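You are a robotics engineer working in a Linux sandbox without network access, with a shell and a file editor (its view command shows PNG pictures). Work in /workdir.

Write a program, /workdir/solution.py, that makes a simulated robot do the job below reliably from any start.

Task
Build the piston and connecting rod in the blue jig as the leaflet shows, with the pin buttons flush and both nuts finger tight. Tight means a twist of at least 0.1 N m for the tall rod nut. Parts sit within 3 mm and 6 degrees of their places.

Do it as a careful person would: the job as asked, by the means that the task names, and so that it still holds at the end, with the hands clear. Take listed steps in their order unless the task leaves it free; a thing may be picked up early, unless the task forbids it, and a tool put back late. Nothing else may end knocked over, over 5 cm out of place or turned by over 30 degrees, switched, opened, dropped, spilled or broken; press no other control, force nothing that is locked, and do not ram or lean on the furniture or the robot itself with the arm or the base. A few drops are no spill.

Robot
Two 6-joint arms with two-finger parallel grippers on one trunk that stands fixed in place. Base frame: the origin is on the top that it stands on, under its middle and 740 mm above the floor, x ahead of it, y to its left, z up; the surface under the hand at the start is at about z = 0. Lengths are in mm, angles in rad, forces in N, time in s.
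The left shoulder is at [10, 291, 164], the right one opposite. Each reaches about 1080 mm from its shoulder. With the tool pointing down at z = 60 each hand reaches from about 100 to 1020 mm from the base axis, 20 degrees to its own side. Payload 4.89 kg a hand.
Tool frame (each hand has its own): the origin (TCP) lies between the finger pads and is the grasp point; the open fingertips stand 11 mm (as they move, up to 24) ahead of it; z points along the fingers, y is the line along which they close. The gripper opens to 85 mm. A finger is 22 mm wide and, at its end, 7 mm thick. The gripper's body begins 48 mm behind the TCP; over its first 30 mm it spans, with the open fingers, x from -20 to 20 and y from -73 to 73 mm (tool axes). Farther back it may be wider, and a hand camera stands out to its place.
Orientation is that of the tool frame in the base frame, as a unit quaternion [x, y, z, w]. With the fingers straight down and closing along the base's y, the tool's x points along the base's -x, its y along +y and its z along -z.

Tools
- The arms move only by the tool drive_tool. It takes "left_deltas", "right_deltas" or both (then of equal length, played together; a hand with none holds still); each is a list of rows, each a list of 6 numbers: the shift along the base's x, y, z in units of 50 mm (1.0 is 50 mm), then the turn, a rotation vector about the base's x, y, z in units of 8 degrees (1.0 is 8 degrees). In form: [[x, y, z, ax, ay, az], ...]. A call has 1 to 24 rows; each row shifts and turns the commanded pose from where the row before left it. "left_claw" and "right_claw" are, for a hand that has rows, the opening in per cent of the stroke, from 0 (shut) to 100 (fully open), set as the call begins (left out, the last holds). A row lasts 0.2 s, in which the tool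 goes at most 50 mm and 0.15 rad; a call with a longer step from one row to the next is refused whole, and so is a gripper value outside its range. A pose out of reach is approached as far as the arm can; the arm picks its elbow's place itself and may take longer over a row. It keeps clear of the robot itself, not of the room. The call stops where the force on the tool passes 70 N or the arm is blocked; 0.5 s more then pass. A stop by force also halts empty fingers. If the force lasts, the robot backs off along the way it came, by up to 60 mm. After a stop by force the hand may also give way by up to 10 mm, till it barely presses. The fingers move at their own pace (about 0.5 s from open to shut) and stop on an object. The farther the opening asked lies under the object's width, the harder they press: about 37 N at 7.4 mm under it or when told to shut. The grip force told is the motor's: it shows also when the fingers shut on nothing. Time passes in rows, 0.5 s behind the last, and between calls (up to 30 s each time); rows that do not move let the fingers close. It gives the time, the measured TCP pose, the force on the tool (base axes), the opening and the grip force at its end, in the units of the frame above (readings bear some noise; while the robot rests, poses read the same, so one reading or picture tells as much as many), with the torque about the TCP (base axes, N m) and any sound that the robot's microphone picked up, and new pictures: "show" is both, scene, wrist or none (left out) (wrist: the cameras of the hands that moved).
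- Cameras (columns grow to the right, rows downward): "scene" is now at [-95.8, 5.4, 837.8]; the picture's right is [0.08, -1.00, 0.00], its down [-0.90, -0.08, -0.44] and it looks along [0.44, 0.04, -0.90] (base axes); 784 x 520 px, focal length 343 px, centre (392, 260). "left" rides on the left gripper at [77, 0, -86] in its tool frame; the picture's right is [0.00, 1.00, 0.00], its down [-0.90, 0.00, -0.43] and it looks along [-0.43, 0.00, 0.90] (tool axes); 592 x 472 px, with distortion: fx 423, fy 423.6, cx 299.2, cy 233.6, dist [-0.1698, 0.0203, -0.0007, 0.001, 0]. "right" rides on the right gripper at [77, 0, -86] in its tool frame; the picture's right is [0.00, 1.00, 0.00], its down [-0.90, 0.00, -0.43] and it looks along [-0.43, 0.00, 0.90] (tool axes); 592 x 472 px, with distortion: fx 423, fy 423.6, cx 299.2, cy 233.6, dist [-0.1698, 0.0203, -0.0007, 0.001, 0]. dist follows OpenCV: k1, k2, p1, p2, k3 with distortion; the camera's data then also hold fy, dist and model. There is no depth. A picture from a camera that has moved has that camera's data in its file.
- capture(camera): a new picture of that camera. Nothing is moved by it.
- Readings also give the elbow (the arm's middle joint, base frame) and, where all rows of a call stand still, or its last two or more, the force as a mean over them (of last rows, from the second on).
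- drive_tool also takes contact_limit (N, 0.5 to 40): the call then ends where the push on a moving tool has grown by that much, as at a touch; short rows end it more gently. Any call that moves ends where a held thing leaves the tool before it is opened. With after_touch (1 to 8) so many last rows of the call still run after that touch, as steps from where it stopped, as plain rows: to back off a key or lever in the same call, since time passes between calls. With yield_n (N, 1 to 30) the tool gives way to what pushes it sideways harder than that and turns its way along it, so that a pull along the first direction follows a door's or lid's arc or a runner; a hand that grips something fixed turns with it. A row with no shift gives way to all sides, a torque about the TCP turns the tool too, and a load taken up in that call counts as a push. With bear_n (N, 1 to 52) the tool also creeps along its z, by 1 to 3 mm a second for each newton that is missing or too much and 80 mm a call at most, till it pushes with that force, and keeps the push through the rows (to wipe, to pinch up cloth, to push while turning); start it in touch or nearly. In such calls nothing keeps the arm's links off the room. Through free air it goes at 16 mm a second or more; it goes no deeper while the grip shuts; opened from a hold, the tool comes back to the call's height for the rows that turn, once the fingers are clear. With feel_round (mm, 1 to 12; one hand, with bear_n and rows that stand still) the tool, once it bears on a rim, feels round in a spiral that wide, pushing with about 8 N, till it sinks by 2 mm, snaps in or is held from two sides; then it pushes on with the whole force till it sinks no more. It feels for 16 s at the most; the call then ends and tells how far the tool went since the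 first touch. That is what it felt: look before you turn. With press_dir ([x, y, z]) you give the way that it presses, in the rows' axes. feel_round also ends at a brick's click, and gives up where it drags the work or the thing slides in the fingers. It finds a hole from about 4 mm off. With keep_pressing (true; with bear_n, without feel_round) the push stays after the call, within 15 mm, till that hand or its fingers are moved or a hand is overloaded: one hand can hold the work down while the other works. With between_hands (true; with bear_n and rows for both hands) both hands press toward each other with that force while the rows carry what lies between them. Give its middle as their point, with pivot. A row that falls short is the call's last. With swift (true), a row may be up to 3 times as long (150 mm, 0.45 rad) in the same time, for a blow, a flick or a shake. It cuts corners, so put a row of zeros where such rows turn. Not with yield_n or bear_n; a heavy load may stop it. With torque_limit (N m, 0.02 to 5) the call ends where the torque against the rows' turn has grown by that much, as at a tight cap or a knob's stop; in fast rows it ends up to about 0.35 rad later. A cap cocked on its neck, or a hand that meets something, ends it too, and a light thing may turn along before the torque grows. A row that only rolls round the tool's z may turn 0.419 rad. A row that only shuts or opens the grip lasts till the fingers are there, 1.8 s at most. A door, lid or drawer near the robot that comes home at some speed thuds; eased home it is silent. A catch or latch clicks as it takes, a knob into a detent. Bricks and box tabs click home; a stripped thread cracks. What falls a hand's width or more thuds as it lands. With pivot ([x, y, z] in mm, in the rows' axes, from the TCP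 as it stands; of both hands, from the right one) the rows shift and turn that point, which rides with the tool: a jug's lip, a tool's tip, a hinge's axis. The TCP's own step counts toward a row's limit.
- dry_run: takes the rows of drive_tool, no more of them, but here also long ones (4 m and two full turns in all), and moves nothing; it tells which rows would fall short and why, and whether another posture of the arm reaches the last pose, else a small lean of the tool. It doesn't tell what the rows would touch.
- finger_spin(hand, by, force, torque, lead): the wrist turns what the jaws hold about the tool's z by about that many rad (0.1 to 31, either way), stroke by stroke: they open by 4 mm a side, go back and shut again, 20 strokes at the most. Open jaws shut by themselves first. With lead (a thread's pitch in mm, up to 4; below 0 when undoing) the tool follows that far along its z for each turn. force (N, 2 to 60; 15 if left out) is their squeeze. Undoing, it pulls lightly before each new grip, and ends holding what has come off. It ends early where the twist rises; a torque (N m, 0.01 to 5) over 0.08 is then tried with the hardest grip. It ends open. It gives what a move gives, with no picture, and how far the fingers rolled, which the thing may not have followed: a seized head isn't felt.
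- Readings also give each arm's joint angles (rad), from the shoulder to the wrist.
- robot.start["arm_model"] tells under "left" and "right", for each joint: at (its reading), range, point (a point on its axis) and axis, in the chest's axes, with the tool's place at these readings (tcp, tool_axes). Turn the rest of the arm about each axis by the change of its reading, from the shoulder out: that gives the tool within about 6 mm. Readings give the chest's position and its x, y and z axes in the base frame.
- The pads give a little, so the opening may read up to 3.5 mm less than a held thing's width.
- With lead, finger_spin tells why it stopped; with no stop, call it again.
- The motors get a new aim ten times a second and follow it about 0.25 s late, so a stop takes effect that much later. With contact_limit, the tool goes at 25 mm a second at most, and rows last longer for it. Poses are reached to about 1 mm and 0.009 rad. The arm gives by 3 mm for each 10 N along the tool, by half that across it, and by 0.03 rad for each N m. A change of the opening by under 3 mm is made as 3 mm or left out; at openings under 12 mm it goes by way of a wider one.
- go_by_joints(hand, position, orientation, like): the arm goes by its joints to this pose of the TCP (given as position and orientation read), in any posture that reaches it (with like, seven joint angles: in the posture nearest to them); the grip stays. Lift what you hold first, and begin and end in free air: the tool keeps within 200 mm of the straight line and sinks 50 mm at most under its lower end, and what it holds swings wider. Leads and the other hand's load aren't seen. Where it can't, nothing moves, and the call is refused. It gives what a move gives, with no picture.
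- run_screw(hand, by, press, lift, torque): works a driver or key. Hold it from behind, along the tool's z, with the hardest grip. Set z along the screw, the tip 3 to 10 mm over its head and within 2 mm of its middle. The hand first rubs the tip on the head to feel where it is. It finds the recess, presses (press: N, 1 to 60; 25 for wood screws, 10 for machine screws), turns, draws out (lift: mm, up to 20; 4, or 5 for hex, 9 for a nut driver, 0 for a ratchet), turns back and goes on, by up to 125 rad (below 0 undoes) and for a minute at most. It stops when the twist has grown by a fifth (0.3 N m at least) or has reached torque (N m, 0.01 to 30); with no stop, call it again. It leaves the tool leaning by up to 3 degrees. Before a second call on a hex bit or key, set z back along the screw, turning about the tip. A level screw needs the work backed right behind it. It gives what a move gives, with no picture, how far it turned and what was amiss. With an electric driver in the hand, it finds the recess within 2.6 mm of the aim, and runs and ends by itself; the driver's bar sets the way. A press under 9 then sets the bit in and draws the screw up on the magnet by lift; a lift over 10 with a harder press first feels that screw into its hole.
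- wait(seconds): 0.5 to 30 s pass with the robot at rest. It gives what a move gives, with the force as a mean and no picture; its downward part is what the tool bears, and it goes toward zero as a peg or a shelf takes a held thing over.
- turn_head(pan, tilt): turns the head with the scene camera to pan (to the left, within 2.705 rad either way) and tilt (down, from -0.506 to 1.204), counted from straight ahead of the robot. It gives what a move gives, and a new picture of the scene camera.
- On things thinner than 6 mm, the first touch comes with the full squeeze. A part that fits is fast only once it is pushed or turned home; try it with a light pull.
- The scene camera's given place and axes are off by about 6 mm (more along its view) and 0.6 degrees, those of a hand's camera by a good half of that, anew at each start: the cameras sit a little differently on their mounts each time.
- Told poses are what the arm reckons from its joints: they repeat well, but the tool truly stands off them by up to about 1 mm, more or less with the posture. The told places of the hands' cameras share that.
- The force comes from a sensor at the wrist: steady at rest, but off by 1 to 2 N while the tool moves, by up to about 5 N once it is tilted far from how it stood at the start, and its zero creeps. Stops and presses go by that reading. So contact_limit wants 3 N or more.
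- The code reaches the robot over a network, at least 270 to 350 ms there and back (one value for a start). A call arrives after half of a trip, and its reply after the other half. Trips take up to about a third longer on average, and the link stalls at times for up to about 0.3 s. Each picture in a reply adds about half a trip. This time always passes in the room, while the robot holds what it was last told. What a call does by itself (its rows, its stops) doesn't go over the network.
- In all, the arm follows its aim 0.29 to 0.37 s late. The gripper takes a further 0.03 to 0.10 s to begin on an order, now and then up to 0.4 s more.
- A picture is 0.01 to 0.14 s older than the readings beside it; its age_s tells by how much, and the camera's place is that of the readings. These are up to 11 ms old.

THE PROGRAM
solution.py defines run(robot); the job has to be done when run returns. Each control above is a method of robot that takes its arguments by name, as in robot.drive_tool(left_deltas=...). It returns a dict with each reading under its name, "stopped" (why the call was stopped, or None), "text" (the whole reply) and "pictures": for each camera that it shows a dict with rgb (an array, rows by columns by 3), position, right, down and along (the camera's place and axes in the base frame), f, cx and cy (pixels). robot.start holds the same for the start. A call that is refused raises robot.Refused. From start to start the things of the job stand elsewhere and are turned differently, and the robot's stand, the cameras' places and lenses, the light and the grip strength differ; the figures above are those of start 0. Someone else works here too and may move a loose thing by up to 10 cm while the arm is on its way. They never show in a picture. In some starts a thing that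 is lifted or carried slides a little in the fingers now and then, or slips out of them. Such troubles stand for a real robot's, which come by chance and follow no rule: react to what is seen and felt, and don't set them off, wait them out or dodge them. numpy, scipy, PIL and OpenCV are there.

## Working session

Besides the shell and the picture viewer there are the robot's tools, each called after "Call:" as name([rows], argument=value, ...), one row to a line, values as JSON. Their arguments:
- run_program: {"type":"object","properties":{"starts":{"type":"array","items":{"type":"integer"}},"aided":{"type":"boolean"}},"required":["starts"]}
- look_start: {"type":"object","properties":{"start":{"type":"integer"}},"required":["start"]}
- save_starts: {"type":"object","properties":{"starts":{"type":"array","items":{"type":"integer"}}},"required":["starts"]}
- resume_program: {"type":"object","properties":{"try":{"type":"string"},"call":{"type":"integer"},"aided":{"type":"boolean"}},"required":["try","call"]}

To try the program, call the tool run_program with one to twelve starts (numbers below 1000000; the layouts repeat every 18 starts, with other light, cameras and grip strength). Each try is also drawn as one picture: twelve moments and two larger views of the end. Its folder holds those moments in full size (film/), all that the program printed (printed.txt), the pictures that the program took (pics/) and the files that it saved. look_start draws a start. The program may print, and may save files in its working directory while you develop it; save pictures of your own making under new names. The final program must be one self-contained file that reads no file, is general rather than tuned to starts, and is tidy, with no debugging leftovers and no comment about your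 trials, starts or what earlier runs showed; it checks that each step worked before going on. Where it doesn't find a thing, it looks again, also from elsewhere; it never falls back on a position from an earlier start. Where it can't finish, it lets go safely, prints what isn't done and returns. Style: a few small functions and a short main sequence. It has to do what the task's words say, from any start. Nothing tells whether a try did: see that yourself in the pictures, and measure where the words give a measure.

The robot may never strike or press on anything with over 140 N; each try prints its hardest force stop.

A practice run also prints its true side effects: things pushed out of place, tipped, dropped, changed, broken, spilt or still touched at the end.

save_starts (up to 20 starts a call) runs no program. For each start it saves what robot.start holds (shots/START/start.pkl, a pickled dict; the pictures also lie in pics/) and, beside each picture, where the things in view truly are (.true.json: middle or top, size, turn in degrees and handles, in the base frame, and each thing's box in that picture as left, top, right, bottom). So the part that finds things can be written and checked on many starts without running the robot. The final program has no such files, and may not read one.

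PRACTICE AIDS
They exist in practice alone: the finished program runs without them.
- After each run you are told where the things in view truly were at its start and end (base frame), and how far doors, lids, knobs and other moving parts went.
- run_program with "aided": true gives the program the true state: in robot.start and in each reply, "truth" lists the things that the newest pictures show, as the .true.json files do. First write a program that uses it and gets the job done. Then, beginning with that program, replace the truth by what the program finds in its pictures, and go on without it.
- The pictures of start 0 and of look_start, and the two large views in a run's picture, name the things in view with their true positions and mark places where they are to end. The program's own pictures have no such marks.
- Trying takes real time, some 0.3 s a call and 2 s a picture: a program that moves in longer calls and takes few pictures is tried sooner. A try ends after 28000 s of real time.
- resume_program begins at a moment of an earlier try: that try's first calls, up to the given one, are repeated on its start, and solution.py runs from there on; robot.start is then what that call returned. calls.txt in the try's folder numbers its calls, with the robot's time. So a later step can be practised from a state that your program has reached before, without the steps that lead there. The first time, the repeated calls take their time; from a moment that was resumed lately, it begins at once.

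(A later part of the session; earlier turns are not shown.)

```bash
cd /workdir && cat src/40_arms.py src/50_find.py src/dev.py
```

```text
# ---------------------------------------------------------------- moving and looking

ROW_UNITS = np.array([50, 50, 50, 8, 8, 8])
ASIDE, FAR_ASIDE, PARKING_HEIGHT = 20, 120, 600


class Arm:
    """One arm, with what it was last told, what it holds and how its camera sits."""

    def __init__(self, robot, side):
        self.robot, self.side, self.reading = robot, side, robot.start
        self.bias, self.mount = np.eye(4), np.eye(4)
        self.aim, self.opening = self.pose, self.width
        self.holds = self.grip = self.exit = None
        self.came_from = self.aim
        self.busy = False

    @property
    def pose(self):
        axes = Rotation.from_quat(self.reading[self.side + "_orientation"]).as_matrix()
        return self.bias @ frame(self.reading[self.side + "_position"], axes)

    @property
    def width(self):
        return self.reading[self.side + "_width"]

    @property
    def parked(self):
        return posture_of(self.side, self.aim)[2] > PARKING_HEIGHT - 30

    @property
    def load(self):
        """The box about the held part, in the tool's frame."""
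        if self.holds is None:
            return None
        points = skin_at(self.holds, inv(self.grip))[:, :3]
        return np.c_[points.min(0) - 2, points.max(0) + 2].ravel()

    def rows(self, poses):
        steps = [step_between(a, b) / ROW_UNITS for a, b in zip([self.aim] + poses, poses)]
        return {self.side + "_deltas": np.array(steps).tolist()}

    def drive(self, poses, opening=None, **limits):
        """Plays one row for each pose. Gives the reason if the robot stopped."""
        self.opening = self.opening if opening is None else min(opening, WIDE_OPEN)
        claw = {self.side + "_claw": 100 * self.opening / WIDE_OPEN} if opening is not None else {}
        self.reading = self.robot.drive_tool(**self.rows(poses), **claw, **limits)
        miss = step_between(poses[-1], self.pose)
        lost = self.reading["stopped"] or norm(miss[:3]) > 3 or norm(miss[3:]) > 2
        self.aim = self.pose if lost else stepped(poses[-1], miss * (0 if limits else 0.5))
        watch(self, poses, limits)  # dev
        return self.reading["stopped"]

    def glide(self, poses, pace=45, **limits):
        """Moves through the poses on straight lines. Gives the reason if the robot stopped."""
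        poses = [p for a, b in zip([self.aim] + poses, poses) for p in line(a, b, pace)]
        while poses:
            poses = line(self.aim, poses[0], 49) + poses[1:]
            if self.drive(poses[:24], **limits):
                return self.reading["stopped"]
            poses = poses[24:]
        return None

    def move(self, poses, pace=45, **limits):
        """Glides to the last pose, or raises a setback."""
        stopped = self.glide(poses, pace, **limits)
        if stopped or apart(self.pose, poses[-1])[0] > 5:
            raise Setback(f"the {self.side} arm did not get there ({(stopped or 'it fell short')[:100]})")

    def settle(self, pose):
        for _ in range(3):
            if any(np.greater(apart(self.pose, pose), (0.6, 0.5))):
                self.move([pose], 10)

    def set_jaws(self, opening):
        self.drive([self.aim], opening)

    def back_off(self):
        """Leaves a tight place by the way that was noted on entering it."""
        if self.exit is not None:
            self.glide([frame(self.exit[:3, 3], self.aim[:3, :3])], 5, contact_limit=25)
        self.exit, self.busy = None, False

    def fault(self, poses):
        """Why the arm could not go through the poses, if so."""
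        try:
            reply = self.robot.dry_run(**self.rows(poses))
        except self.robot.Refused as refusal:
            return str(refusal)
        return None if "every row is in reach" in reply else reply["text"]


class Cell:
    """The two arms and what is known of the things about them."""

    def __init__(self, robot):
        self.robot = robot
        self.arms = [Arm(robot, side) for side in SIDES]
        self.things, self.last_seen = {}, {}
        self.kept, self.built = list(KEPT), []
        self.chance = np.random.default_rng(0)

    def parts_in(self, holder):
        return [name for name in self.kept if KEPT[name][0] == holder]

    def place(self, name, pose):
        self.things[name] = self.last_seen[name] = pose
        for part in self.parts_in(name):
            self.place(part, pose @ KEPT[part][1])

    def forget(self, name):
        self.kept = [part for part in self.kept if part != name]
        for thing in [name] + self.parts_in(name):
            self.things.pop(thing, None)

    def shape(self, name):
        """A thing's shape, with the parts that it keeps."""
        return sum((shape_of(part).at(KEPT[part][1]) for part in self.parts_in(name)), shape_of(name))

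    def solid(self, names=None, without=()):
        """The known things, or some of them, as one shape."""
        names = self.things if names is None else names
        return sum((shape_of(name).at(self.things[name]) for name in names if name not in without), Shape())

    def other(self, arm):
        return self.arms[arm is self.arms[0]]

    def free_arms(self):
        return [arm for arm in self.arms if not arm.busy and arm.holds is None]

    def parking(self, arm, swing):
        """Where a hand will be once it has been asked to swing aside."""
        now = posture_of(arm.side, arm.aim)[0]
        swing = min(swing, swing_limits(arm.side, arm.aim, self.things)[1] - 3)
        if arm.busy or arm.parked and now > swing - 3:
            return arm.aim
        return pose_of(arm.side, (max(swing, now), 330, PARKING_HEIGHT, 0, 0, 0))

    def room(self, arm, swing=FAR_ASIDE, without=()):
        """The room that an arm has once the other has swung aside; with no swing, the other stays."""
        other = self.other(arm)
        things = {name: pose for name, pose in self.things.items() if name not in without}
        return Room(arm.side, things, swing_limits(arm.side, arm.aim, things),
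                    links(other.side, other.aim if swing is None else self.parking(other, swing)))

    def look(self, arm):
        reply = self.robot.capture(camera=arm.side)
        view = View(reply["pictures"][arm.side])
        view.opening, view.tool = arm.width, arm.bias @ view.told @ inv(CAMERA)
        view.pose = arm.bias @ view.told @ arm.mount
        bars = [MAST] + links(arm.side, arm.pose)[:3] + links(self.other(arm).side, self.other(arm).pose)
        keep(view, arm, self, reply)  # dev
        fingers = finger_shape(arm.width).at(view.tool)
        view.blind = sum((bar(*link) for link in bars), SHAPES["stand"] + fingers).triangles
        return view


def cheapest(options, surcharge):
    """Yields options (cost, ...) by their cost plus a surcharge, of which it works out as few as it can."""
    waiting = []
    for index, (cost, *option) in enumerate(sorted(options, key=lambda option: option[0])):
        while waiting and waiting[0][0] <= cost:
            yield heapq.heappop(waiting)[2]
        cost += surcharge(*option) if cost < np.inf else 0
        if cost < np.inf:
            heapq.heappush(waiting, (cost, index, (cost, *option)))
    yield from (option for _, _, option in sorted(waiting))


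def follow(arm, route, opening=None):
    """Goes up first, so that the corner is not cut and the jaws open in free air."""
    arm.came_from = route[0]
    if apart(arm.aim, route[0])[0] > 3:
        arm.move(route[:1])
    if opening is not None and opening != arm.opening:
        arm.set_jaws(opening)
    dropped(arm, route)  # dev
    arm.move(route[1:])


def park(cell, arm, swing=ASIDE):
    goal = cell.parking(arm, swing)
    if goal is not arm.aim:
        room = cell.room(arm, None)
        route = room.route(arm.aim, goal, arm.width, arm.load)
        if route is None:
            arm.glide([shift(z=20) @ arm.aim], contact_limit=15)
            follow(arm, room.route(arm.aim, arm.came_from, arm.width, arm.load) or [arm.aim] * 2)
            raise Setback(f"the {arm.side} arm has no way out")
        follow(arm, route)


def travel(cell, arm, goal, opening=None, then=()):
    """Takes the hand to the goal, provided that it can go on to the poses in `then`. Tells whether it did."""
    width = arm.width if opening is None else opening
    for swing in (ASIDE, FAR_ASIDE):
        room = cell.room(arm, swing)
        route = room.route(arm.aim, goal, width, arm.load)
        if route is None or any(room.clearance(pose, width) == -99 for pose in then):
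            continue
        park(cell, cell.other(arm), swing)
        trial = route[:1] + route[-2:0:-(len(route) // 5 + 1)][::-1] + [goal]
        for pose in then:
            leg = across_to(arm.side, trial[-1], pose)
            trial += leg[::-max(len(leg) // 4 + 1, 6)][::-1]
        fault = arm.fault(trial[:24])
        if fault is None:
            follow(arm, route, opening)
            return True
        note("fault", arm.side, fault[:150])  # dev
        if "other arm" not in fault:
            break
    return False


def look_at(cell, target, distance, yaw=None, slant=0, arms=None):
    """A picture of the target, taken as nearly as can be with the hand at this yaw and the sight at this slant."""
    def camera_stops(arm):
        room, roll = cell.room(arm), posture_of(arm.side, arm.aim)[5]
        for turned, slanted, farther in product(range(0, 360, 30), {slant, 0, 20, 35}, (0, 100)):
            sight = frame(target) @ turn("z", turned) @ turn("y", -slanted) @ shift(z=distance + farther)
            pose = sight @ turn("y", 15) @ DOWN @ frame(-CAMERA[:3, 3])
            change = abs(posture_of(arm.side, pose)[5] - roll) / 8 if yaw is None else abs(wrap(turned - yaw))
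            yield change + abs(slanted - slant) + farther / 2 + effort(arm, target), arm, room, pose, sight[:3, 3]

    def blocked(arm, room, pose, eye):
        sight = np.c_[np.linspace(0.9 * target + 0.1 * eye, eye, 12), np.zeros(12)]
        free = (room.clearance(pose, WIDE_OPEN) > 22
                and ball_gap(sight, np.r_[room.bounds, balls_along(links(arm.side, pose)[:3])]) > 10)
        return 100 * hidden(eye, target[None] + (0, 0, 8), cover)[0] if free else np.inf

    cover = (cell.solid() + SHAPES["stand"]).triangles
    stops = (stop for arm in arms or cell.free_arms() for stop in camera_stops(arm))
    for _, arm, _, pose, _ in islice(cheapest(stops, blocked), 12):
        if travel(cell, arm, pose, WIDE_OPEN):
            return [cell.look(arm)]
    return []


def effort(arm, place):
    """The cost of using this arm at this place: for coming out of its parking, and for reaching across."""
    return 30 * arm.parked + 0.2 * max(-place[1] * SIDES[arm.side], 0)


# ---------------------------------------------------------------- getting to know the bench

INNER_STOPS, OUTER_STOPS = (np.array([(390, y, 0), (110, y, 0), (110, -y, 0), (390, -y, 0)], float) for y in (110, 330))
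CERTAIN, SURE, LIKELY = 0.55, 0.4, 0.22


def around(place, span):
    return np.clip(place[:2] + np.array([[-span], [span]]), *BENCH)


def tour(cell, stops, arms=None):
    return [view for stop in stops for view in look_at(cell, stop, 430, arms=arms)]


def searches(cell, name):
    """Where to look for a thing next, and which part of the bench to search then: near its last place, then all."""
    if name in cell.last_seen:
        place = np.r_[np.clip(cell.last_seen[name][:2, 3], *BENCH), 0]
        yield [place], around(place, 140)
        yield [place + step for step in ((90, 90, 0), (-90, 90, 0), (-90, -90, 0), (90, -90, 0))], around(place, 260)
    yield np.r_[OUTER_STOPS[:2], INNER_STOPS, OUTER_STOPS[2:]], BENCH
    yield [np.array([x, y, 0.0]) for x, y in ((560, -330), (250, -220), (-120, -150), (-120, 150), (250, 220), (560, 330))], BENCH


def look_closely(cell, name, pose, views, haunts):
    """Locates a thing anew about a pose, in close views, which it adds to the others."""
    shape = cell.shape(name)
    place, distance = apply(pose, middle(shape)), 200 + np.ptp(shape.triangles, axis=(0, 1)).max()
    close = [view for yaw in (-60, 60) for view in look_at(cell, place, distance, yaw, 20)]
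    views += close
    haunts = [haunt for haunt in haunts if apart(haunt, pose)[0] < 25]
    pose, quality = locate(name, shape, close, cell.solid(), around(place, 20), haunts)
    note("closely", name, pose, quality)  # dev
    if quality < CERTAIN and name not in FIXTURES and len(close) > 1:
        other, merit = tumbled(shape, apply(pose, middle(shape)) if quality > LIKELY else place, close, cell.solid())
        note("tumbled", other, merit)  # dev
        pose, quality = (other, merit - 0.12) if merit - 0.12 > quality else (pose, quality)
    return pose, quality * (kind_of(name) != "button" or any(shows_brass(view, pose) for view in close))


def find(cell, name, views, haunts=()):
    """Finds a thing in the views or in new ones, which it adds to them. Unless it is certain, it looks closely."""
    shape = cell.shape(name)
    for stops, corners in chain([((), BENCH)] if views else [], searches(cell, name)):
        views += tour(cell, stops)
        refuted = []
        for _ in range(3):
            pose, quality = locate(name, shape, views, cell.solid(), corners, haunts, refuted)
            note("locate", name, pose, quality)  # dev
            if quality < LIKELY:
                break
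            if quality < CERTAIN or len(stops):
                refuted.append(apply(pose, middle(shape)))
                pose, quality = look_closely(cell, name, pose, views, haunts)
            if quality > SURE:
                return cell.place(name, pose)
    raise Unfinished(f"the {name} was not found")


def set_up(cell, arm, views):
    """Finds how an arm's camera sits and how the arm errs, so that it sees the jig at its place on z = 0."""
    jig, new = cell.things["jig"], []
    for yaw, slant in ((-80, 30), (0, 10), (80, 30), (-150 * SIDES[arm.side], 20)):
        new += look_at(cell, jig[:3, 3] + (0, 0, 60), 360, yaw, slant, [arm])
    mount, seen = calibrate(new, jig) if len(new) > 1 else (None, None)
    if mount is None or abs(seen[2, 3]) > 3 or fit(SHAPES["jig"], seen, new, [0.01] * 6, reaches=(2,))[1] < SURE:
        raise Setback(f"the {arm.side} camera does not agree with the jig")
    if views:
        cell.place("jig", shift(z=-seen[2, 3]) @ seen)
    arm.mount, arm.bias = mount, frame(cell.things["jig"][:3, 3] - seen[:3, 3])
    arm.aim = arm.bias @ arm.aim
    note("set up", arm.side, seen, arm.bias[:3, 3])  # dev
    for view in views + new:
        view.pose, view.field = arm.bias @ view.told @ mount, None
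    return views + new


def find_jig(cell, arm):
    """Finds the jig roughly, with one arm. Gives the views."""
    views = []
    for stops in (INNER_STOPS, INNER_STOPS * (1, 0, 1) + (60, 0, 0)):
        views += tour(cell, stops * (1, SIDES[arm.side], 1), [arm])
        pose, quality = locate("jig", SHAPES["jig"], views, cell.solid(["leaflet"]))
        note("jig", pose, quality)  # dev
        if quality > LIKELY:
            cell.place("jig", pose)
            return views
    raise Unfinished("the jig was not found")


def survey(cell):
    """Finds all things. The arm that is turned farther inward begins, as the rack may stand by a shoulder."""
    first, second = sorted(cell.arms, key=lambda arm: posture_of(arm.side, arm.aim)[0])
    for arm in cell.arms:
        arm.aim, arm.bias, arm.mount = inv(arm.bias) @ arm.aim, np.eye(4), np.eye(4)
    cell.things.clear()
    cell.place("leaflet", locate_leaflet(View(cell.robot.start["pictures"]["scene"])))
    park(cell, second)
    views = set_up(cell, first, find_jig(cell, first))
    second.busy = True
    find(cell, "rack", views)
    second.busy = False
    views += set_up(cell, second, [])
    views += tour(cell, OUTER_STOPS * (1, SIDES[second.side], 1))
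    cell.place("leaflet", fit_resting(SHAPES["leaflet"], cell.things["leaflet"], views, Shape(), False, 20)[0])
    for name in ("bearing board", "pin board", "piston", "cap", "first nut", "second nut"):
        find(cell, name, views)
    jig = cell.things["jig"]
    if (inv(jig) @ cell.things["pin board"])[1, 3] > 0:
        cell.place("jig", jig @ turn("z", 180))
    return True


import resource, pickle, os, sys, gc, ctypes, time, traceback
LOG = []
STATE = dict(t=0, calls=0, pics=0, cell=None, cap=2000)
def bore(r):
    cell = STATE["cell"]
    if cell is None or "rod" not in cell.built or "jig" not in cell.things:
        return ""
    J = inv(cell.things["jig"])
    near = [(t, apply(J, t["centre"])) for t in r.get("truth") or [] if t["name"] in ("new piston", "gudgeon pin", "pin button") and "centre" in t]
    return "BORE " + " ".join("%s %.1f" % (t["name"].split()[-1][:3], p[1]) for t, p in near if abs(p[1]) < 60 and abs(p[0]) < 30)
def fmt(a):
    if isinstance(a, np.ndarray) and a.shape == (4, 4):
        return "[%.1f %.1f %.1f | %.1f %.1f %.1f]" % tuple(step_between(np.eye(4), a))
    if isinstance(a, (np.ndarray, list, tuple)) and len(a) and not isinstance(a[0], str):
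        return "(" + " ".join("%.2f" % x if abs(x) < 1 else "%.1f" % x for x in np.ravel(a)) + ")"
    if isinstance(a, (float, np.floating)):
        return "%.2f" % a
    return str(a)[:300]
def note(*args):
    with open("log.txt", "a") as f:
        f.write("%6.1f " % STATE["t"] + " ".join(fmt(a) for a in args) + "\n")
def watch(arm, poses, limits):
    r = arm.reading; STATE["t"] = r["t"]
    with open("moves.txt", "a") as f:
        f.write("%6.1f %s n%d %s miss %s F %s w %.1f %s %s %s\n" % (r["t"], arm.side, len(poses), fmt(arm.pose), fmt(step_between(poses[-1], arm.pose)), fmt(r[arm.side + "_force"]), arm.width, limits or "", (r["stopped"] or "")[:60], bore(r)))
    if r["t"] > STATE["cap"]:
        note("TIME CAP"); raise RuntimeError("time cap")
    if r["stopped"] and not limits:
        note("STOP", arm.side, arm.pose, r["stopped"])
    extra = [k for k in r if "sound" in k or "heard" in k or "micro" in k]
    if extra:
        note("SOUND", [str(r[k]) for k in extra])
TRUE_NAME = dict(piston="new piston", rod="connecting rod", pin="gudgeon pin", button="pin button", shell="bearing shell", gauge="crankpin gauge", cap="rod cap", nut="tall rod nut")
DISTURB = dict(size=0.0, done=set())
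def disturbed(cell, end, way, goal):
    name = [a.holds for a in cell.arms if a.holds][0]
    seed = int(abs(cell.robot.start["left_position"][0] * 10))
    if not goal.guides or name in DISTURB["done"] or not DISTURB["size"] or seed % 3:
        return end
    DISTURB["done"].add(name)
    v = np.random.default_rng(seed + len(DISTURB["done"])).normal(size=3)
    v = unit(v - way * (v @ way)) * DISTURB["size"]
    note("disturbed", v)
    return frame(v) @ end
DROP = dict(names=["lower shell", "gauge", "upper shell", "cap", "first nut", "second nut"], count=1, todo=None)
def dropped(arm, route):
    rng = np.random.default_rng(int(abs(arm.robot.start["left_position"][0] * 10 + arm.robot.start["right_position"][1] * 1000)) + STATE["pics"] * (DROP["todo"] is not None))
    if DROP["todo"] is None:
        DROP["todo"] = list(rng.permutation(DROP["names"])[:DROP["count"]])
    if arm.holds in DROP["todo"] and len(route) > 4:
        DROP["todo"].remove(arm.holds)
        arm.move(route[1:2 + int(rng.uniform(0, 0.8) * (len(route) - 3))])
        arm.set_jaws(arm.width + 12); arm.set_jaws(0)
        note("DROPPED", arm.holds, arm.pose)
        raise Setback("dropped on purpose")
def keep(view, arm, cell, reply):
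    STATE["pics"] += 1
    truth, extra = reply.get("truth") or [], []
    if arm.holds:
        at = apply(view.tool @ inv(arm.grip), middle(shape_of(arm.holds)))
        same = [t for t in truth if t["name"] == TRUE_NAME[kind_of(arm.holds)] and "centre" in t]
        if same:
            t = min(same, key=lambda t: norm(t["centre"] - at))
            extra = ["TRUE-belief", t["centre"] - at, "tilt", t["tilt"], "yaw", t["yaw"]]
    elif "pin" in cell.built and 38 < arm.width < 42:
        J = inv(cell.things["jig"])
        extra = ["%s %.0f t%d" % (t["name"][-6:], apply(J, t["centre"])[1], t["tilt"]) for t in truth if t["name"] in ("new piston", "gudgeon pin", "pin button") and "centre" in t]
    if not arm.holds:
        extra += ["%s(%.0f %.0f %.0f t%d)" % (n[:1] + n.split()[-1], *t["centre"], t["tilt"]) for n in SEATS if n not in cell.things and n in cell.last_seen for t in truth
                  if t["name"] == TRUE_NAME[kind_of(n)] and "centre" in t and not any(kind_of(m) == kind_of(n) and norm(apply(p, middle(shape_of(m))) - t["centre"]) < 6 for m, p in cell.things.items() if m in SEATS)]
    note("pic", STATE["pics"], arm.side, *extra)
    os.makedirs("views", exist_ok=True)
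    meta = {k: v for k, v in view.__dict__.items() if k not in ("image", "field", "blind")}
    pickle.dump(dict(meta=meta, truth=truth, things=dict(cell.things), holds=arm.holds, grip=arm.grip, side=arm.side, kept=list(cell.kept), built=list(cell.built),
                     poses={a.side: a.pose for a in cell.arms}), open("views/%03d.pkl" % STATE["pics"], "wb"))
def checkpoint(cell, steps):
    STATE["cell"] = cell
    gc.collect(); ctypes.CDLL("libc.so.6").malloc_trim(0)
    state = dict(left=len(steps), t=STATE["t"], things=cell.things, last_seen=cell.last_seen, kept=cell.kept, built=cell.built,
                 arms=[{k: v for k, v in arm.__dict__.items() if k not in ("robot", "reading")} for arm in cell.arms])
    pickle.dump(state, open("state%02d.pkl" % len(steps), "wb"))
RESUME = None
def resumed(cell, steps):
    if RESUME is None:
        return steps
    state = pickle.loads(RESUME)
    cell.things, cell.last_seen, cell.kept, cell.built = state["things"], state["last_seen"], state["kept"], state["built"]
    reading = cell.robot.wait(seconds=0.5)
    for arm, saved in zip(cell.arms, state["arms"]):
        arm.__dict__.update(saved); arm.reading = reading
    return steps[-state["left"]:]
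```

```bash
cd /workdir && cat src/30_vision.py src/35_search.py
```

```text
# ---------------------------------------------------------------- pictures

class View:
    """A picture with its camera; `blind` holds triangles of what stands before the scene."""

    def __init__(self, picture):
        u, _, vt = np.linalg.svd(np.array([picture["right"], picture["down"], picture["along"]]).T)
        self.pose = self.told = frame(picture["position"], u @ vt)
        self.focus = np.array([picture["f"], picture.get("fy", picture["f"])])
        self.centre = np.array([picture["cx"], picture["cy"]]) - 0.5
        self.lens = np.array(picture.get("dist", np.zeros(5)), float)
        self.image = cv2.GaussianBlur(np.asarray(picture["rgb"], np.float32), (0, 0), 0.7)
        self.blind, self.field = np.zeros((0, 3, 3)), None

    @property
    def eye(self):
        return self.pose[:3, 3]

    def project(self, points):
        q = (points - self.eye) @ self.pose[:3, :3]
        x = q[..., :2] / np.maximum(q[..., 2:], 1.0)
        r2 = np.minimum((x * x).sum(-1, keepdims=True), 2.0)
        k1, k2, skew = self.lens[0], self.lens[1], self.lens[[3, 2]]
        return (x * (1 + k1 * r2 + k2 * r2 * r2 + 2 * (x @ skew)[..., None]) + r2 * skew) * self.focus + self.centre

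    def on_level(self, pixels, z):
        """The points at height z that these pixels look at."""
        flat = (np.asarray(pixels, float).reshape(-1, 1, 2) - self.centre) / self.focus
        flat = cv2.undistortPointsIter(flat, np.eye(3), self.lens, None, None, (3, 20, 1e-8))[:, 0]
        rays = np.c_[flat, np.ones(len(flat))] @ self.pose[:3, :3].T
        return self.eye + rays * (z - self.eye[2]) / np.minimum(rays[:, 2:], -0.05)

    def frames(self, points, margin=3):
        pixels = self.project(points)
        inside = (pixels > margin) & (pixels < np.array(self.image.shape[1::-1]) - 1 - margin)
        return inside.all(-1) & ((points - self.eye) @ self.pose[:3, 2] > 20)

    def sample(self, pixels):
        pixels = pixels.astype(np.float32)
        return cv2.remap(self.image, pixels[..., 0], pixels[..., 1], cv2.INTER_LINEAR,
                         borderMode=cv2.BORDER_REPLICATE)


def hidden(eye, points, triangles):
    """Which of the points lie behind one of the triangles."""
    a, b, c = (triangles - eye).astype(np.float32).transpose(1, 0, 2)
    rays = (points - eye - 0.6 * unit(points - eye)).astype(np.float32)
    volume = (np.cross(a, b) * c).sum(1)
    solid = abs(volume) > 1e-2
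    sides = np.array([(np.cross(p, q)[solid] / volume[solid, None]).T for p, q in ((a, b), (b, c), (c, a))])
    shares = (some @ sides for some in np.array_split(rays, 1 + len(rays) // 50))
    return np.concatenate([((np.minimum(np.minimum(u, v), w) > 0) & (u + v + w > 1)).any(1) for u, v, w in shares])


def outline(view, solid, cover=Shape(), gap=3.0):
    """Points on the edges of a solid that the view shows, `gap` pixels apart, and their directions."""
    a, b, n1, n2 = solid.edges.transpose(1, 0, 2)
    front1, front2 = ((view.eye - a) * n1).sum(1) > 0, ((view.eye - a) * n2).sum(1) > 0
    shown = np.where(solid.sharp, front1 | front2, front1 != front2)
    a, b = a[shown], b[shown]
    length = np.clip(norm(view.project(a) - view.project(b), axis=1), 1e-6, 700)
    ends = np.r_[0, np.cumsum(length)]
    marks = np.arange(gap / 2, ends[-1], gap)
    edge = np.searchsorted(ends, marks) - 1
    points = a[edge] + (b - a)[edge] * ((marks - ends[edge]) / length[edge])[:, None]
    keep = view.frames(points)
    keep[keep] = ~hidden(view.eye, points[keep], np.r_[solid.triangles, cover.triangles, view.blind])
    return points[keep], unit(b - a)[edge[keep]]


def across(view, points, directions):
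    """The pixels of points on edges, and the edges' normals in the picture."""
    pixels = view.project(points)
    return pixels, unit(view.project(points + 0.2 * directions) - pixels)[:, ::-1] * (1, -1)


def edge_offsets(view, pixels, normals, reach):
    """How far along each normal the likeliest edge in the picture lies, and how clear it is (0 to 1)."""
    span = np.arange(-reach - 1.5, reach + 1.51, 0.5)
    line = pixels[:, None] + normals[:, None] * span[:, None]
    profile = sum(view.sample(line + normals[:, None, ::-1] * (k, -k)) for k in (-1.5, 0, 1.5)) / 3
    slope = norm(profile[:, 2:] - profile[:, :-2], axis=2)
    low, mid, high, span = slope[:, :-2], slope[:, 1:-1], slope[:, 2:], span[2:-2]
    merit = (mid >= low) * (mid > high) * np.sqrt(mid) * np.exp(-0.5 * (span / (0.6 * reach)) ** 2)
    best = np.arange(len(pixels)), merit.argmax(1)
    low, mid, high = low[best], mid[best], high[best]
    offsets = span[best[1]] + np.clip(0.25 * (low - high) / np.minimum(low + high - 2 * mid, -1e-6), -0.5, 0.5)
    return offsets, np.clip((mid - 2) / 8, 0, 1) * (merit[best] > 0)


def edge_support(view, points, directions, shifts):
    """For each of the shifts, how many of these edge points it lays on edges in the picture."""
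    if len(points) == 0:
        return np.zeros(len(shifts))
    normals = 2 * across(view, points, directions)[1]
    pixels = view.project(points + shifts[:, None])
    return np.clip(norm(view.sample(pixels + normals) - view.sample(pixels - normals), axis=2) / 20, 0, 1).sum(1)


def slid(shape, pose, views, cover, axes, span):
    """The pose, shifted along two axes to where the shape fits best."""
    shifts = np.mgrid[-span:span:21j, -span:span:21j].reshape(2, -1).T @ axes
    support = sum(edge_support(view, *outline(view, shape.at(pose), cover, 5), shifts) for view in views)
    return shift(*shifts[np.argmax((support + 1) * (1 - 0.1 * norm(shifts, axis=1) / span))]) @ pose


def edge_equations(view, points, directions, pivot, reach):
    """For a twist about `pivot`: how it moves edge points in the picture, how far they should go, and weights."""
    if len(points) < 3:
        return np.zeros((0, 6)), np.zeros(0), np.zeros(0)
    pixels, normals = across(view, points, directions)
    local = apply(inv(pivot), points)
    slopes = [((view.project(apply(pivot @ twist(0.01 * e), local)) - pixels) * normals).sum(1) / 0.01
              for e in np.eye(6)]
    return (np.array(slopes).T,) + edge_offsets(view, pixels, normals, reach)


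def solve_robustly(slopes, offsets, weights, reach, spread, so_far):
    """The step that best closes the offsets, heeding outliers little and the total's expected spread."""
    stiffness = 1 / np.maximum(spread, 1e-4) ** 2
    step = np.zeros(len(spread))
    for _ in range(6):
        w = 0.3 * weights / (1 + ((offsets - slopes @ step) / (0.3 * reach)) ** 2) ** 2
        step = np.linalg.solve(slopes.T @ (slopes * w[:, None]) + np.diag(stiffness),
                               slopes.T @ (w * offsets) - stiffness * so_far)
    return step


def fit(shape, pose, views, spread, cover=Shape(), reaches=(5, 4, 3, 2, 2), pivot=np.eye(4)):
    """Moves a shape onto the edges in the views; `spread` is how far each twist about `pivot` may go.

    Gives the pose and the share of the shape's edges that the views bear out."""
    total = np.zeros(6)
    for reach in reaches:
        solid = shape.at(pose)
        rows = [edge_equations(view, *outline(view, solid, cover), pose @ pivot, reach) for view in views]
        slopes, offsets, weights = (np.concatenate(part) for part in zip(*rows))
        if len(offsets) < 10:
            return pose, 0.0
        step = solve_robustly(slopes, offsets, weights, reach, np.array(spread, float), total)
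        pose, total = pose @ pivot @ twist(step) @ inv(pivot), total + step
    return pose, weights[abs(offsets - slopes @ step) < 1].sum() / (len(weights) + 10)


def refit(shape, pose, views, spread, cover, pivot, axes, span):
    """Fits a shape where it is expected, unless it fits clearly better after a shift along the two axes."""
    here, there = (fit(shape, start, views, spread, cover, pivot=pivot)
                   for start in (pose, slid(shape, pose, views, cover, axes, span)))
    return there if there[1] > here[1] + 0.05 else here


# ---------------------------------------------------------------- finding things

UPRIGHT, ON_END, OVERTURNED = np.eye(4), turn("x", 90), turn("x", 180)
LYING_BUTTON, TOPPLING_BUTTON = turn("x", -16), turn("x", 20)

# The ways in which a thing can rest, each with the turn about z after which it looks the same.
RESTS = {
    "jig": [(UPRIGHT, 180)], "rack": [(UPRIGHT, 180)],
    "pin board": [(UPRIGHT, 360)], "bearing board": [(UPRIGHT, 360)],
    "piston": [(UPRIGHT, 180), (OVERTURNED, 1), (ON_END, 360), (turn("y", 90), 360)],
    "rod": [(turn("x", 89), 360)],
    "pin": [(UPRIGHT, 180), (ON_END, 1)],
    "button": [(ON_END, 1), (LYING_BUTTON, 360)],
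    "shell": [(UPRIGHT, 180), (OVERTURNED, 180), (ON_END, 360)],
    "gauge": [(UPRIGHT, 180), (ON_END, 1)],
    "cap": [(UPRIGHT, 180), (OVERTURNED, 180), (ON_END, 360)],
    "nut": [(UPRIGHT, 60), (OVERTURNED, 1), (turn("x", 98), 360)],
}
FLAT, LEANING, LEVEL = (5, 5, 1, 0.01, 0.01, 8), (5, 5, 4, 8, 8, 8), np.eye(3)[:2]
FIXTURES = ("jig", "leaflet", "rack", "pin board", "bearing board")
FEET = sum((lathe([(radius, 0), (radius, 100)]).at(shift(x, y)) for x, y, radius in
            ((0, 0, 50), (60, 420, 95), (60, -420, 95))), Shape())
BENCH = np.array([[-330.0, -560.0], [760.0, 560.0]])
NO_EDGE = (127, 127, 0)


def middle(shape):
    return (shape.triangles.min((0, 1)) + shape.triangles.max((0, 1))) / 2


def resting(shape, attitude):
    """The pose of a shape that lies in this attitude on z = 0, with its middle over the origin."""
    points = apply(attitude, shape.triangles.reshape(-1, 3))
    return shift(*-(points.min(0) + points.max(0))[:2] / 2, -points[:, 2].min()) @ attitude


def edge_field(view):
    """A view's edges on a map of the table round the camera's foot: doubled direction times clarity; sight."""
    coarse = np.mgrid[-395:396:10, -395:396:10, 0:1].T[0] * view.eye[2] / 300 + view.eye * (1, 1, 0)
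    points = coarse.reshape(-1, 3)
    seen = (view.frames(points) & ~hidden(view.eye, points, view.blind)).reshape(80, 80, 1)
    fine = cv2.resize(np.dstack([view.project(coarse), seen]).astype(np.float32), (800, 800))
    picture, seen = view.sample(fine[..., :2]), fine[..., 2] > 0.95
    gx, gy = (cv2.Sobel(picture, cv2.CV_32F, *axis, scale=1 / 8) for axis in ((1, 0), (0, 1)))
    cosine, sine = (gx * gx - gy * gy).sum(2), (2 * gx * gy).sum(2)
    power = np.hypot(cosine, sine) + 1e-6
    clarity = np.clip((np.sqrt(power) - 2) / 7, 0, 1) * seen / power
    return (127 * np.dstack([cosine * clarity, sine * clarity, seen])).astype(np.int8)


def height_map(solid):
    """Gives a function that tells how high the solid stands over points of the table."""
    top = np.zeros((np.ptp(BENCH, axis=0)[::-1] / 2).astype(int), np.float32)
    for corners in solid.triangles[np.argsort(solid.triangles[..., 2].max(1))]:
        cv2.fillConvexPoly(top, np.round((corners[:, :2] - BENCH[0]) / 2).astype(np.int32), corners[:, 2].max())

    def height_at(points):
        cells = np.clip(np.round((points[..., :2] - BENCH[0]) / 2).astype(int), 0, np.array(top.shape[::-1]) - 1)
        return top[cells[..., 1], cells[..., 0]]
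    return height_at


class Chart:
    """A grid over a part of the table, on which the edges of all views are laid at any level."""

    def __init__(self, views, corners, cell):
        self.origin, self.cell = corners[0], cell
        self.size = tuple(int(n) for n in (corners[1] - corners[0]) / cell)
        self.fields, self.levels = [], {}
        for view in views:
            view.field = edge_field(view) if view.field is None else view.field
            side = int(800 / max(300 * cell / view.eye[2], 1))
            field = cv2.resize(view.field.astype(np.float32) / 127, (side, side), interpolation=cv2.INTER_AREA)
            field = cv2.GaussianBlur(field, (0, 0), 0.4 if side == 800 else 0.7)
            field[..., :2] /= np.maximum(np.hypot(field[..., :1], field[..., 1:2]), min(side / 640, 1))
            self.fields.append((view.eye, np.round(127 * field + NO_EDGE).astype(np.uint8)))

    def edges_at(self, z):
        if z not in self.levels:
            total = np.zeros(self.size[::-1] + (3,), np.float32)
            for eye, field in self.fields:
                scale = len(field) * 0.375 / max(eye[2] - z, 1)
                onto = np.c_[np.eye(2) * scale * self.cell, (self.origin - eye[:2]) * scale + (len(field) - 1) / 2]
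                total += cv2.warpAffine(field, onto, self.size, flags=cv2.INTER_LINEAR | cv2.WARP_INVERSE_MAP,
                                        borderValue=NO_EDGE)
            total -= np.float32(NO_EDGE) * len(self.fields)
            self.levels[z] = [np.pad(total[..., k] / (total[..., 2] + 50), 40) for k in (0, 1)]
        return self.levels[z]

    def match(self, points, directions):
        """How well edges at these points are borne out, with the origin over each cell."""
        score = np.zeros(self.size[::-1], np.float32)
        for point, angle in zip(points, 2 * np.arctan2(directions[:, 1], directions[:, 0])):
            x, y = np.round(point[:2] / self.cell).astype(int) + 40
            level = round(point[2] / (2 * self.cell)) * 2 * self.cell
            for edges, share in zip(self.edges_at(level), (-np.cos(angle), -np.sin(angle))):
                cv2.scaleAdd(edges[y:y + self.size[1], x:x + self.size[0]], share / len(points), score, score)
        return score


def top_view(solid, cell):
    """Points on the level edges that a solid shows from above, and their directions."""
    above = View(dict(rgb=np.zeros((200, 200)), position=(0, 0, 3000), right=(1, 0, 0), down=(0, -1, 0),
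                      along=(0, 0, -1), f=3000 / cell, cx=100, cy=100))
    points, directions = outline(above, solid, gap=1.2)
    level = np.flatnonzero(abs(directions[:, 2]) < 0.5)
    level = level[::1 + len(level) // 70]
    return points[level], directions[level]


def likely_poses(shape, rests, floors, views, ground, corners):
    """The poses at which a resting shape fits the views' edges best, where the ground leaves room for it.

    Each comes with a handicap, which is for lying in an unusual way."""
    radius = norm(np.ptp(shape.triangles, axis=(0, 1))[:2]) / 2
    chart = Chart(views, corners, np.clip(radius / 20, 1.5, 6))
    top, found = ground(chart.origin + chart.cell * np.indices(chart.size).T), []
    for (attitude, period), floor in product(rests, floors):
        room = cv2.erode(abs(top - floor), np.ones((3, 3))) < 4
        if not room.any():
            continue
        rest, handicap = shift(z=floor) @ resting(shape, attitude), 0.1 * (attitude is not rests[0][0])
        points, directions = top_view(shape.at(rest), chart.cell)
        turns = [turn("z", yaw) for yaw in np.arange(0, period, np.degrees(1.8 * chart.cell / radius))]
        best, which = np.zeros_like(top), np.zeros(top.shape, int)
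        for index, turned in enumerate(turns):
            score = chart.match(apply(turned, points), apply(turned, directions))
            which[score > best], best = index, np.maximum(best, score)
        best *= room
        for _ in range(5):
            _, score, _, cell = cv2.minMaxLoc(best)
            place = shift(*chart.origin + chart.cell * np.array(cell)) @ turns[which[cell[::-1]]]
            found.append((score - handicap / 2, place @ rest, handicap))
            cv2.circle(best, cell, 6, 0, -1)
    return [entry[1:] for entry in sorted(found, key=lambda entry: -entry[0])[:8] if entry[0] > 0.05]


def level_pivot(shape, pose):
    """The base's axes at the middle of a shape, in the shape's frame."""
    return frame(middle(shape), pose[:3, :3].T)


def fit_resting(shape, pose, views, cover, may_lean, span=6):
    """Fits a shape without tilting it, unless a lean fits clearly better."""
    pose, pivot = slid(shape, pose, views, cover, LEVEL, span), level_pivot(shape, pose)
    flat = fit(shape, pose, views, FLAT, cover, pivot=pivot)
    leaning = fit(shape, flat[0], views, LEANING, cover, (6, 5, 4, 3, 2, 2), pivot) if may_lean else flat
    return leaning if leaning[1] > flat[1] + 0.07 else flat


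def locate(name, shape, views, cover, corners=BENCH, haunts=(), refuted=()):
    """Where in the views a thing rests, among the things in `cover`, and how well it fits there.

    It may rest on the table, on a board or at one of its haunts, but not at a refuted place."""
    loose, ground = kind_of(name) not in FIXTURES, height_map(cover + FEET)

    def tried(pose, handicap, free=True):
        place = apply(pose, middle(shape))
        near = sorted((view for view in views if view.frames(place)), key=lambda view: norm(view.eye - place))[:5]
        pose, quality = fit_resting(shape, pose, near, cover, loose, 6 if loose else 16) if near else (pose, 0)
        afloat = apply(pose, shape.triangles)[..., 2].min() - ground(place)
        pose = shift(z=-afloat) @ pose if free and abs(afloat) < 2.5 else pose
        points = skin_at(name, pose)
        sunk = free and np.mean(np.maximum(points[:, 2], 0) < ground(points) - 3) > 0.15
        return 0 if sunk or any(norm(place - other) < 10 for other in refuted) else quality - handicap, pose, handicap, free

    guesses = likely_poses(shape, RESTS[kind_of(name)], (0, 11) if loose else (0,), views, ground, corners)
    found = [tried(*guess) for guess in guesses] + [tried(pose, 0, False) for pose in haunts]
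    for _, pose, *rest in sorted(found, key=lambda entry: -entry[0])[:2]:
        pivot = level_pivot(shape, pose)
        found += [tried(pose @ pivot @ turn("z", yaw) @ inv(pivot), *rest) for yaw in (-10, 0, 10, 90, 180, 270)]
    quality, pose = max(found, key=lambda entry: entry[0], default=(0, np.eye(4)))[:2]
    return pose, quality


def tumbled(shape, place, views, cover):
    """The best fit of a shape about a place, in any attitude: what has fallen may lean on something."""
    pivot = frame(middle(shape))
    found = [(frame(place, axes) @ inv(pivot), 0) for axes in Rotation.create_group("I").as_matrix()]
    for count, reaches in ((60, (8, 6, 4, 3)), (10, (6, 5, 4, 3, 2, 2))):
        found = [fit(shape, slid(shape, pose, views, cover, LEVEL, 8), views, (5, 5, 5, 30, 30, 30), cover, reaches, pivot)
                 for pose, _ in found[:count]]
        found.sort(key=lambda result: -result[1])
    return found[0]


def shows_brass(view, button):
    """Whether a close view is yellow where it should have a button's face."""
    face = apply(button, np.mgrid[-3:4, 0:1, -3:4].reshape(3, -1).T)
    red, green, blue = view.sample(view.project(face)[None])[0].T + 4
    note("brass", np.median(np.minimum(red, green) * green / (red * blue)))  # dev
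    return view.frames(face).all() and np.median(np.minimum(red, green) * green / (red * blue)) > 1.4


def locate_leaflet(view):
    """The pose at which the leaflet's face is best seen as a white sheet on a darker ground."""
    def border(margin):
        u, v = 210 + margin, 153 + margin
        corners = np.array([(-u, -v), (u, -v), (u, v), (-u, v)])
        y, up = np.linspace(corners, np.roll(corners, 1, 0), 8, endpoint=False).reshape(-1, 2).T
        return np.c_[0.5 * up - 20, y, 0.866 * up + 132]

    places = np.mgrid[120:720:12, -300:300:12, 0:1].reshape(3, -1).T
    best = np.eye(4), 0.0
    for yaw in np.r_[-30:31:3, 150:211:3]:
        inside, outside = (view.sample(view.project(apply(turn("z", yaw), border(margin) + places[:, None]))).min(2)
                           for margin in (-8, 14))
        score = np.clip((inside - outside) / 40, -1, 1).mean(1)
        if score.max() > best[1]:
            best = turn("z", yaw) @ shift(*places[score.argmax()]), score.max()
    return best[0]


def pad_edges(view):
    """Points on those edges of the finger pads that their own camera sees best, and their directions."""
    ends = np.array([(11, 6.5, -34), (11, 6.5, -4), (11, 1.4, -35), (11, 1.4, -4), (-11, 0, -34), (-11, 0, -4),
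                     (11, 1.5, -3.7), (11, 6.5, -3.7), (11, 2, -37.6), (11, 6.5, -37.6), (-8, 0, 0), (8, 0, 0)])
    ends += (0, view.opening / 2, tip_reach(view.opening))
    ends = apply(view.tool, np.r_[ends, ends * (1, -1, 1)])
    return np.linspace(ends[::2], ends[1::2], 8).reshape(-1, 3), np.tile(unit(ends[1::2] - ends[::2]), (8, 1))


def calibrate(views, jig):
    """How a hand's camera sits off its told place, from its pads and the jig. Gives that and the jig's pose."""
    shifts = np.mgrid[-9:9:0.8, -9:9:0.8, -16:16:0.8].reshape(3, -1).T
    support = sum(np.concatenate([edge_support(view, *pad_edges(view), some @ view.told[:3, :3].T)
                                  for some in np.array_split(shifts, 20)]) for view in views[:3])
    total, spread = np.r_[-shifts[support.argmax()], np.zeros(7)], np.array([4, 4, 4, 0.4, 0.4, 0.4, 20, 20, 3, 10])
    for view in views:
        view.pose = view.told @ twist(total[:6])
    jig = slid(SHAPES["jig"], shift(z=-jig[2, 3]) @ jig, views, Shape(), LEVEL, 15)
    for reach in (6, 5, 4, 3, 2, 2):
        rows = []
        for view in views:
            view.pose = view.told @ twist(total[:6])
            edges = outline(view, SHAPES["jig"].at(jig))
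            slopes, offsets, weights = edge_equations(view, *edges, view.pose, reach)
            rows.append((np.c_[-slopes, edge_equations(view, *edges, jig, reach)[0][:, [0, 1, 2, 5]]], offsets, weights))
            slopes, offsets, weights = edge_equations(view, *pad_edges(view), view.pose, min(reach, 4))
            rows.append((np.c_[-slopes, np.zeros((len(slopes), 4))], offsets, weights))
        step = solve_robustly(*(np.concatenate(part) for part in zip(*rows)), reach, spread, total)
        total, jig = total + step, jig @ shift(*step[6:9]) @ turn("z", step[9])
    return twist(total[:6]), jig
```

```bash
cd /workdir && ls runs | tail -30; cat runs/027_start62/log.txt | head -40; head -20 runs/027_start62/moves.txt
```

```text
022_start30
022_start4
023_start30
024_start30
025_start30
026_start39
026_start40
026_start42
026_start43
026_start45
026_start47
026_start48
026_start50
026_start51
027_start54
027_start55
027_start56
027_start57
027_start58
027_start59
027_start61
027_start62
027_start64
027_start67
027_start70
027_start71
028_start67
029_start67
030_start67
031_start67
   0.0 ===== finding the things cpu 0.72 MB 87 89 01:21
   4.5 SETBACK the right arm has no way out
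   8.9 SETBACK the right arm has no way out
  13.4 SETBACK the right arm has no way out
  17.9 SETBACK the right arm has no way out
  22.3 SETBACK the right arm has no way out
  26.7 SETBACK the right arm has no way out
  31.1 SETBACK the right arm has no way out
  35.7 SETBACK the right arm has no way out
  40.3 SETBACK the right arm has no way out
  45.8 pic 1 left
  49.5 pic 2 left
  53.3 pic 3 left
  56.9 pic 4 left
  56.9 jig [223.7 27.5 -3.2 | -0.0 0.0 -179.7] 0.42
  66.9 pic 5 left
  71.4 pic 6 left
  76.1 pic 7 left
  85.5 pic 8 left
  85.5 set up left [222.0 30.6 -0.9 | 0.0 -0.0 180.0] (0.00 0.00 0.91)
  85.5 locate rack [175.9 214.2 0.0 | 0.0 -0.0 157.4] 0.83
  85.5 SETBACK the right camera does not agree with the jig
 114.8 pic 9 left rrod(176 213 80 t0)
 118.6 pic 10 left rrod(176 213 80 t0)
 122.0 pic 11 left rrod(176 213 80 t0)
 125.7 pic 12 left rrod(176 213 80 t0)
 125.7 jig [219.9 32.8 -5.6 | 0.0 0.0 0.1] 0.71
 134.3 pic 13 left rrod(176 213 80 t0)
 138.9 pic 14 left rrod(176 213 80 t0)
 143.6 pic 15 left rrod(176 213 80 t0)
 152.9 pic 16 left rrod(176 213 80 t0)
 152.9 set up left [222.1 30.5 -1.1 | 0.0 0.0 0.0] (0.00 0.00 1.1)
 152.9 locate rack [176.0 214.0 0.0 | -0.0 -0.0 -22.5] 0.83
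 152.9 SETBACK the right camera does not agree with the jig
 183.1 pic 17 left rrod(176 213 80 t0)
 186.9 pic 18 left rrod(176 213 80 t0)
 190.2 pic 19 left rrod(176 213 80 t0)
 193.9 pic 20 left rrod(176 213 80 t0)
 193.9 jig [220.0 32.8 -5.4 | 0.0 0.0 -180.0] 0.67
 203.2 pic 21 left rrod(176 213 80 t0)
   3.3 right n1 [649.6 -277.3 336.0 | 0.0 180.0 0.2] miss (-0.10 -0.10 -0.10 0.00 0.00 0.00) F (-0.60 0.40 -0.50) w 85.2 {'contact_limit': 15}  
   4.5 right n1 [649.6 -277.3 335.9 | 0.0 180.0 0.2] miss (-0.10 -0.10 -0.20 0.00 0.00 0.00) F (-0.50 0.20 -0.70) w 85.2   
   7.8 right n1 [649.6 -277.3 356.3 | 0.0 180.0 0.2] miss (-0.05 -0.05 0.30 0.00 0.00 0.00) F (-0.70 0.50 0.00) w 85.2 {'contact_limit': 15}  
   8.9 right n1 [649.7 -277.3 356.4 | 0.0 180.0 0.2] miss (0.05 -0.05 0.40 0.00 0.00 0.00) F (-0.80 0.50 -0.40) w 85.2   
  12.2 right n1 [649.4 -277.3 376.2 | 0.0 180.0 0.2] miss (-0.28 -0.03 0.00 0.00 0.00 0.00) F (-1.1 0.40 0.40) w 85.2 {'contact_limit': 15}  
  13.4 right n1 [649.4 -277.3 376.1 | 0.0 180.0 0.2] miss (-0.28 -0.03 -0.10 0.00 0.00 0.00) F (-1.2 0.40 0.30) w 85.2   
  16.8 right n1 [649.3 -277.4 396.1 | 0.0 180.0 0.2] miss (-0.24 -0.11 -0.05 0.00 0.00 0.00) F (-1.0 -0.30 0.10) w 85.2 {'contact_limit': 15}  
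  17.9 right n1 [649.4 -277.4 396.1 | 0.0 180.0 0.2] miss (-0.14 -0.11 -0.05 0.00 0.00 0.00) F (-0.90 -0.30 0.00) w 85.2   
  21.2 right n1 [649.2 -277.4 416.1 | 0.0 180.0 0.2] miss (-0.27 -0.06 -0.02 0.00 0.00 0.00) F (-0.80 -0.20 0.00) w 85.2 {'contact_limit': 15}  
  22.3 right n1 [649.3 -277.4 416.0 | 0.0 180.0 0.2] miss (-0.17 -0.06 -0.12 0.00 0.00 0.00) F (-0.90 -0.20 -0.10) w 85.2   
  25.5 right n1 [649.4 -277.7 436.0 | 0.0 179.9 0.2] miss (0.02 -0.33 -0.06 0.00 -0.11 -0.00) F (-0.20 -0.40 0.10) w 85.2 {'contact_limit': 15}  
  26.7 right n1 [649.4 -277.7 436.0 | 0.0 180.0 0.2] miss (0.02 -0.33 -0.06 0.00 0.00 0.00) F (-0.10 -0.50 0.10) w 85.2   
  30.0 right n1 [649.4 -277.6 456.0 | 0.0 180.0 0.2] miss (0.01 -0.06 -0.03 0.00 0.00 0.00) F (-1.3 0.30 0.00) w 85.2 {'contact_limit': 15}  
  31.1 right n1 [649.4 -277.6 456.0 | 0.0 180.0 0.2] miss (0.01 -0.06 -0.03 0.00 0.00 0.00) F (-1.1 0.20 0.00) w 85.2   
  34.5 right n1 [649.6 -277.6 476.0 | 0.0 179.9 0.2] miss (0.20 -0.03 -0.02 0.00 -0.11 -0.00) F (-0.50 0.10 -0.10) w 85.2 {'contact_limit': 15}  
  35.7 right n1 [649.5 -277.6 476.1 | 0.0 180.0 0.2] miss (0.10 -0.03 0.08 0.00 0.00 0.00) F (-0.50 0.30 -0.20) w 85.2   
  39.0 right n1 [649.4 -277.8 496.0 | 0.0 179.9 0.2] miss (-0.05 -0.22 -0.06 0.00 -0.11 -0.00) F (-0.50 0.30 -0.10) w 85.2 {'contact_limit': 15}  
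  40.3 right n1 [649.4 -277.8 495.9 | 0.0 180.0 0.2] miss (-0.05 -0.22 -0.16 0.00 0.00 0.00) F (-0.40 0.50 0.00) w 85.2   
  43.4 left n1 [516.6 218.6 332.0 | 0.0 180.0 0.0] miss (0.00 0.00 0.00 0.00 0.00 0.00) F (-0.20 0.00 0.30) w 85.2   
  45.8 left n7 [434.9 83.5 327.1 | -43.1 -159.7 -5.7] miss (-0.24 -0.44 0.10 0.00 -0.00 -0.18) F (-0.30 -0.10 0.50) w 85.2   
```

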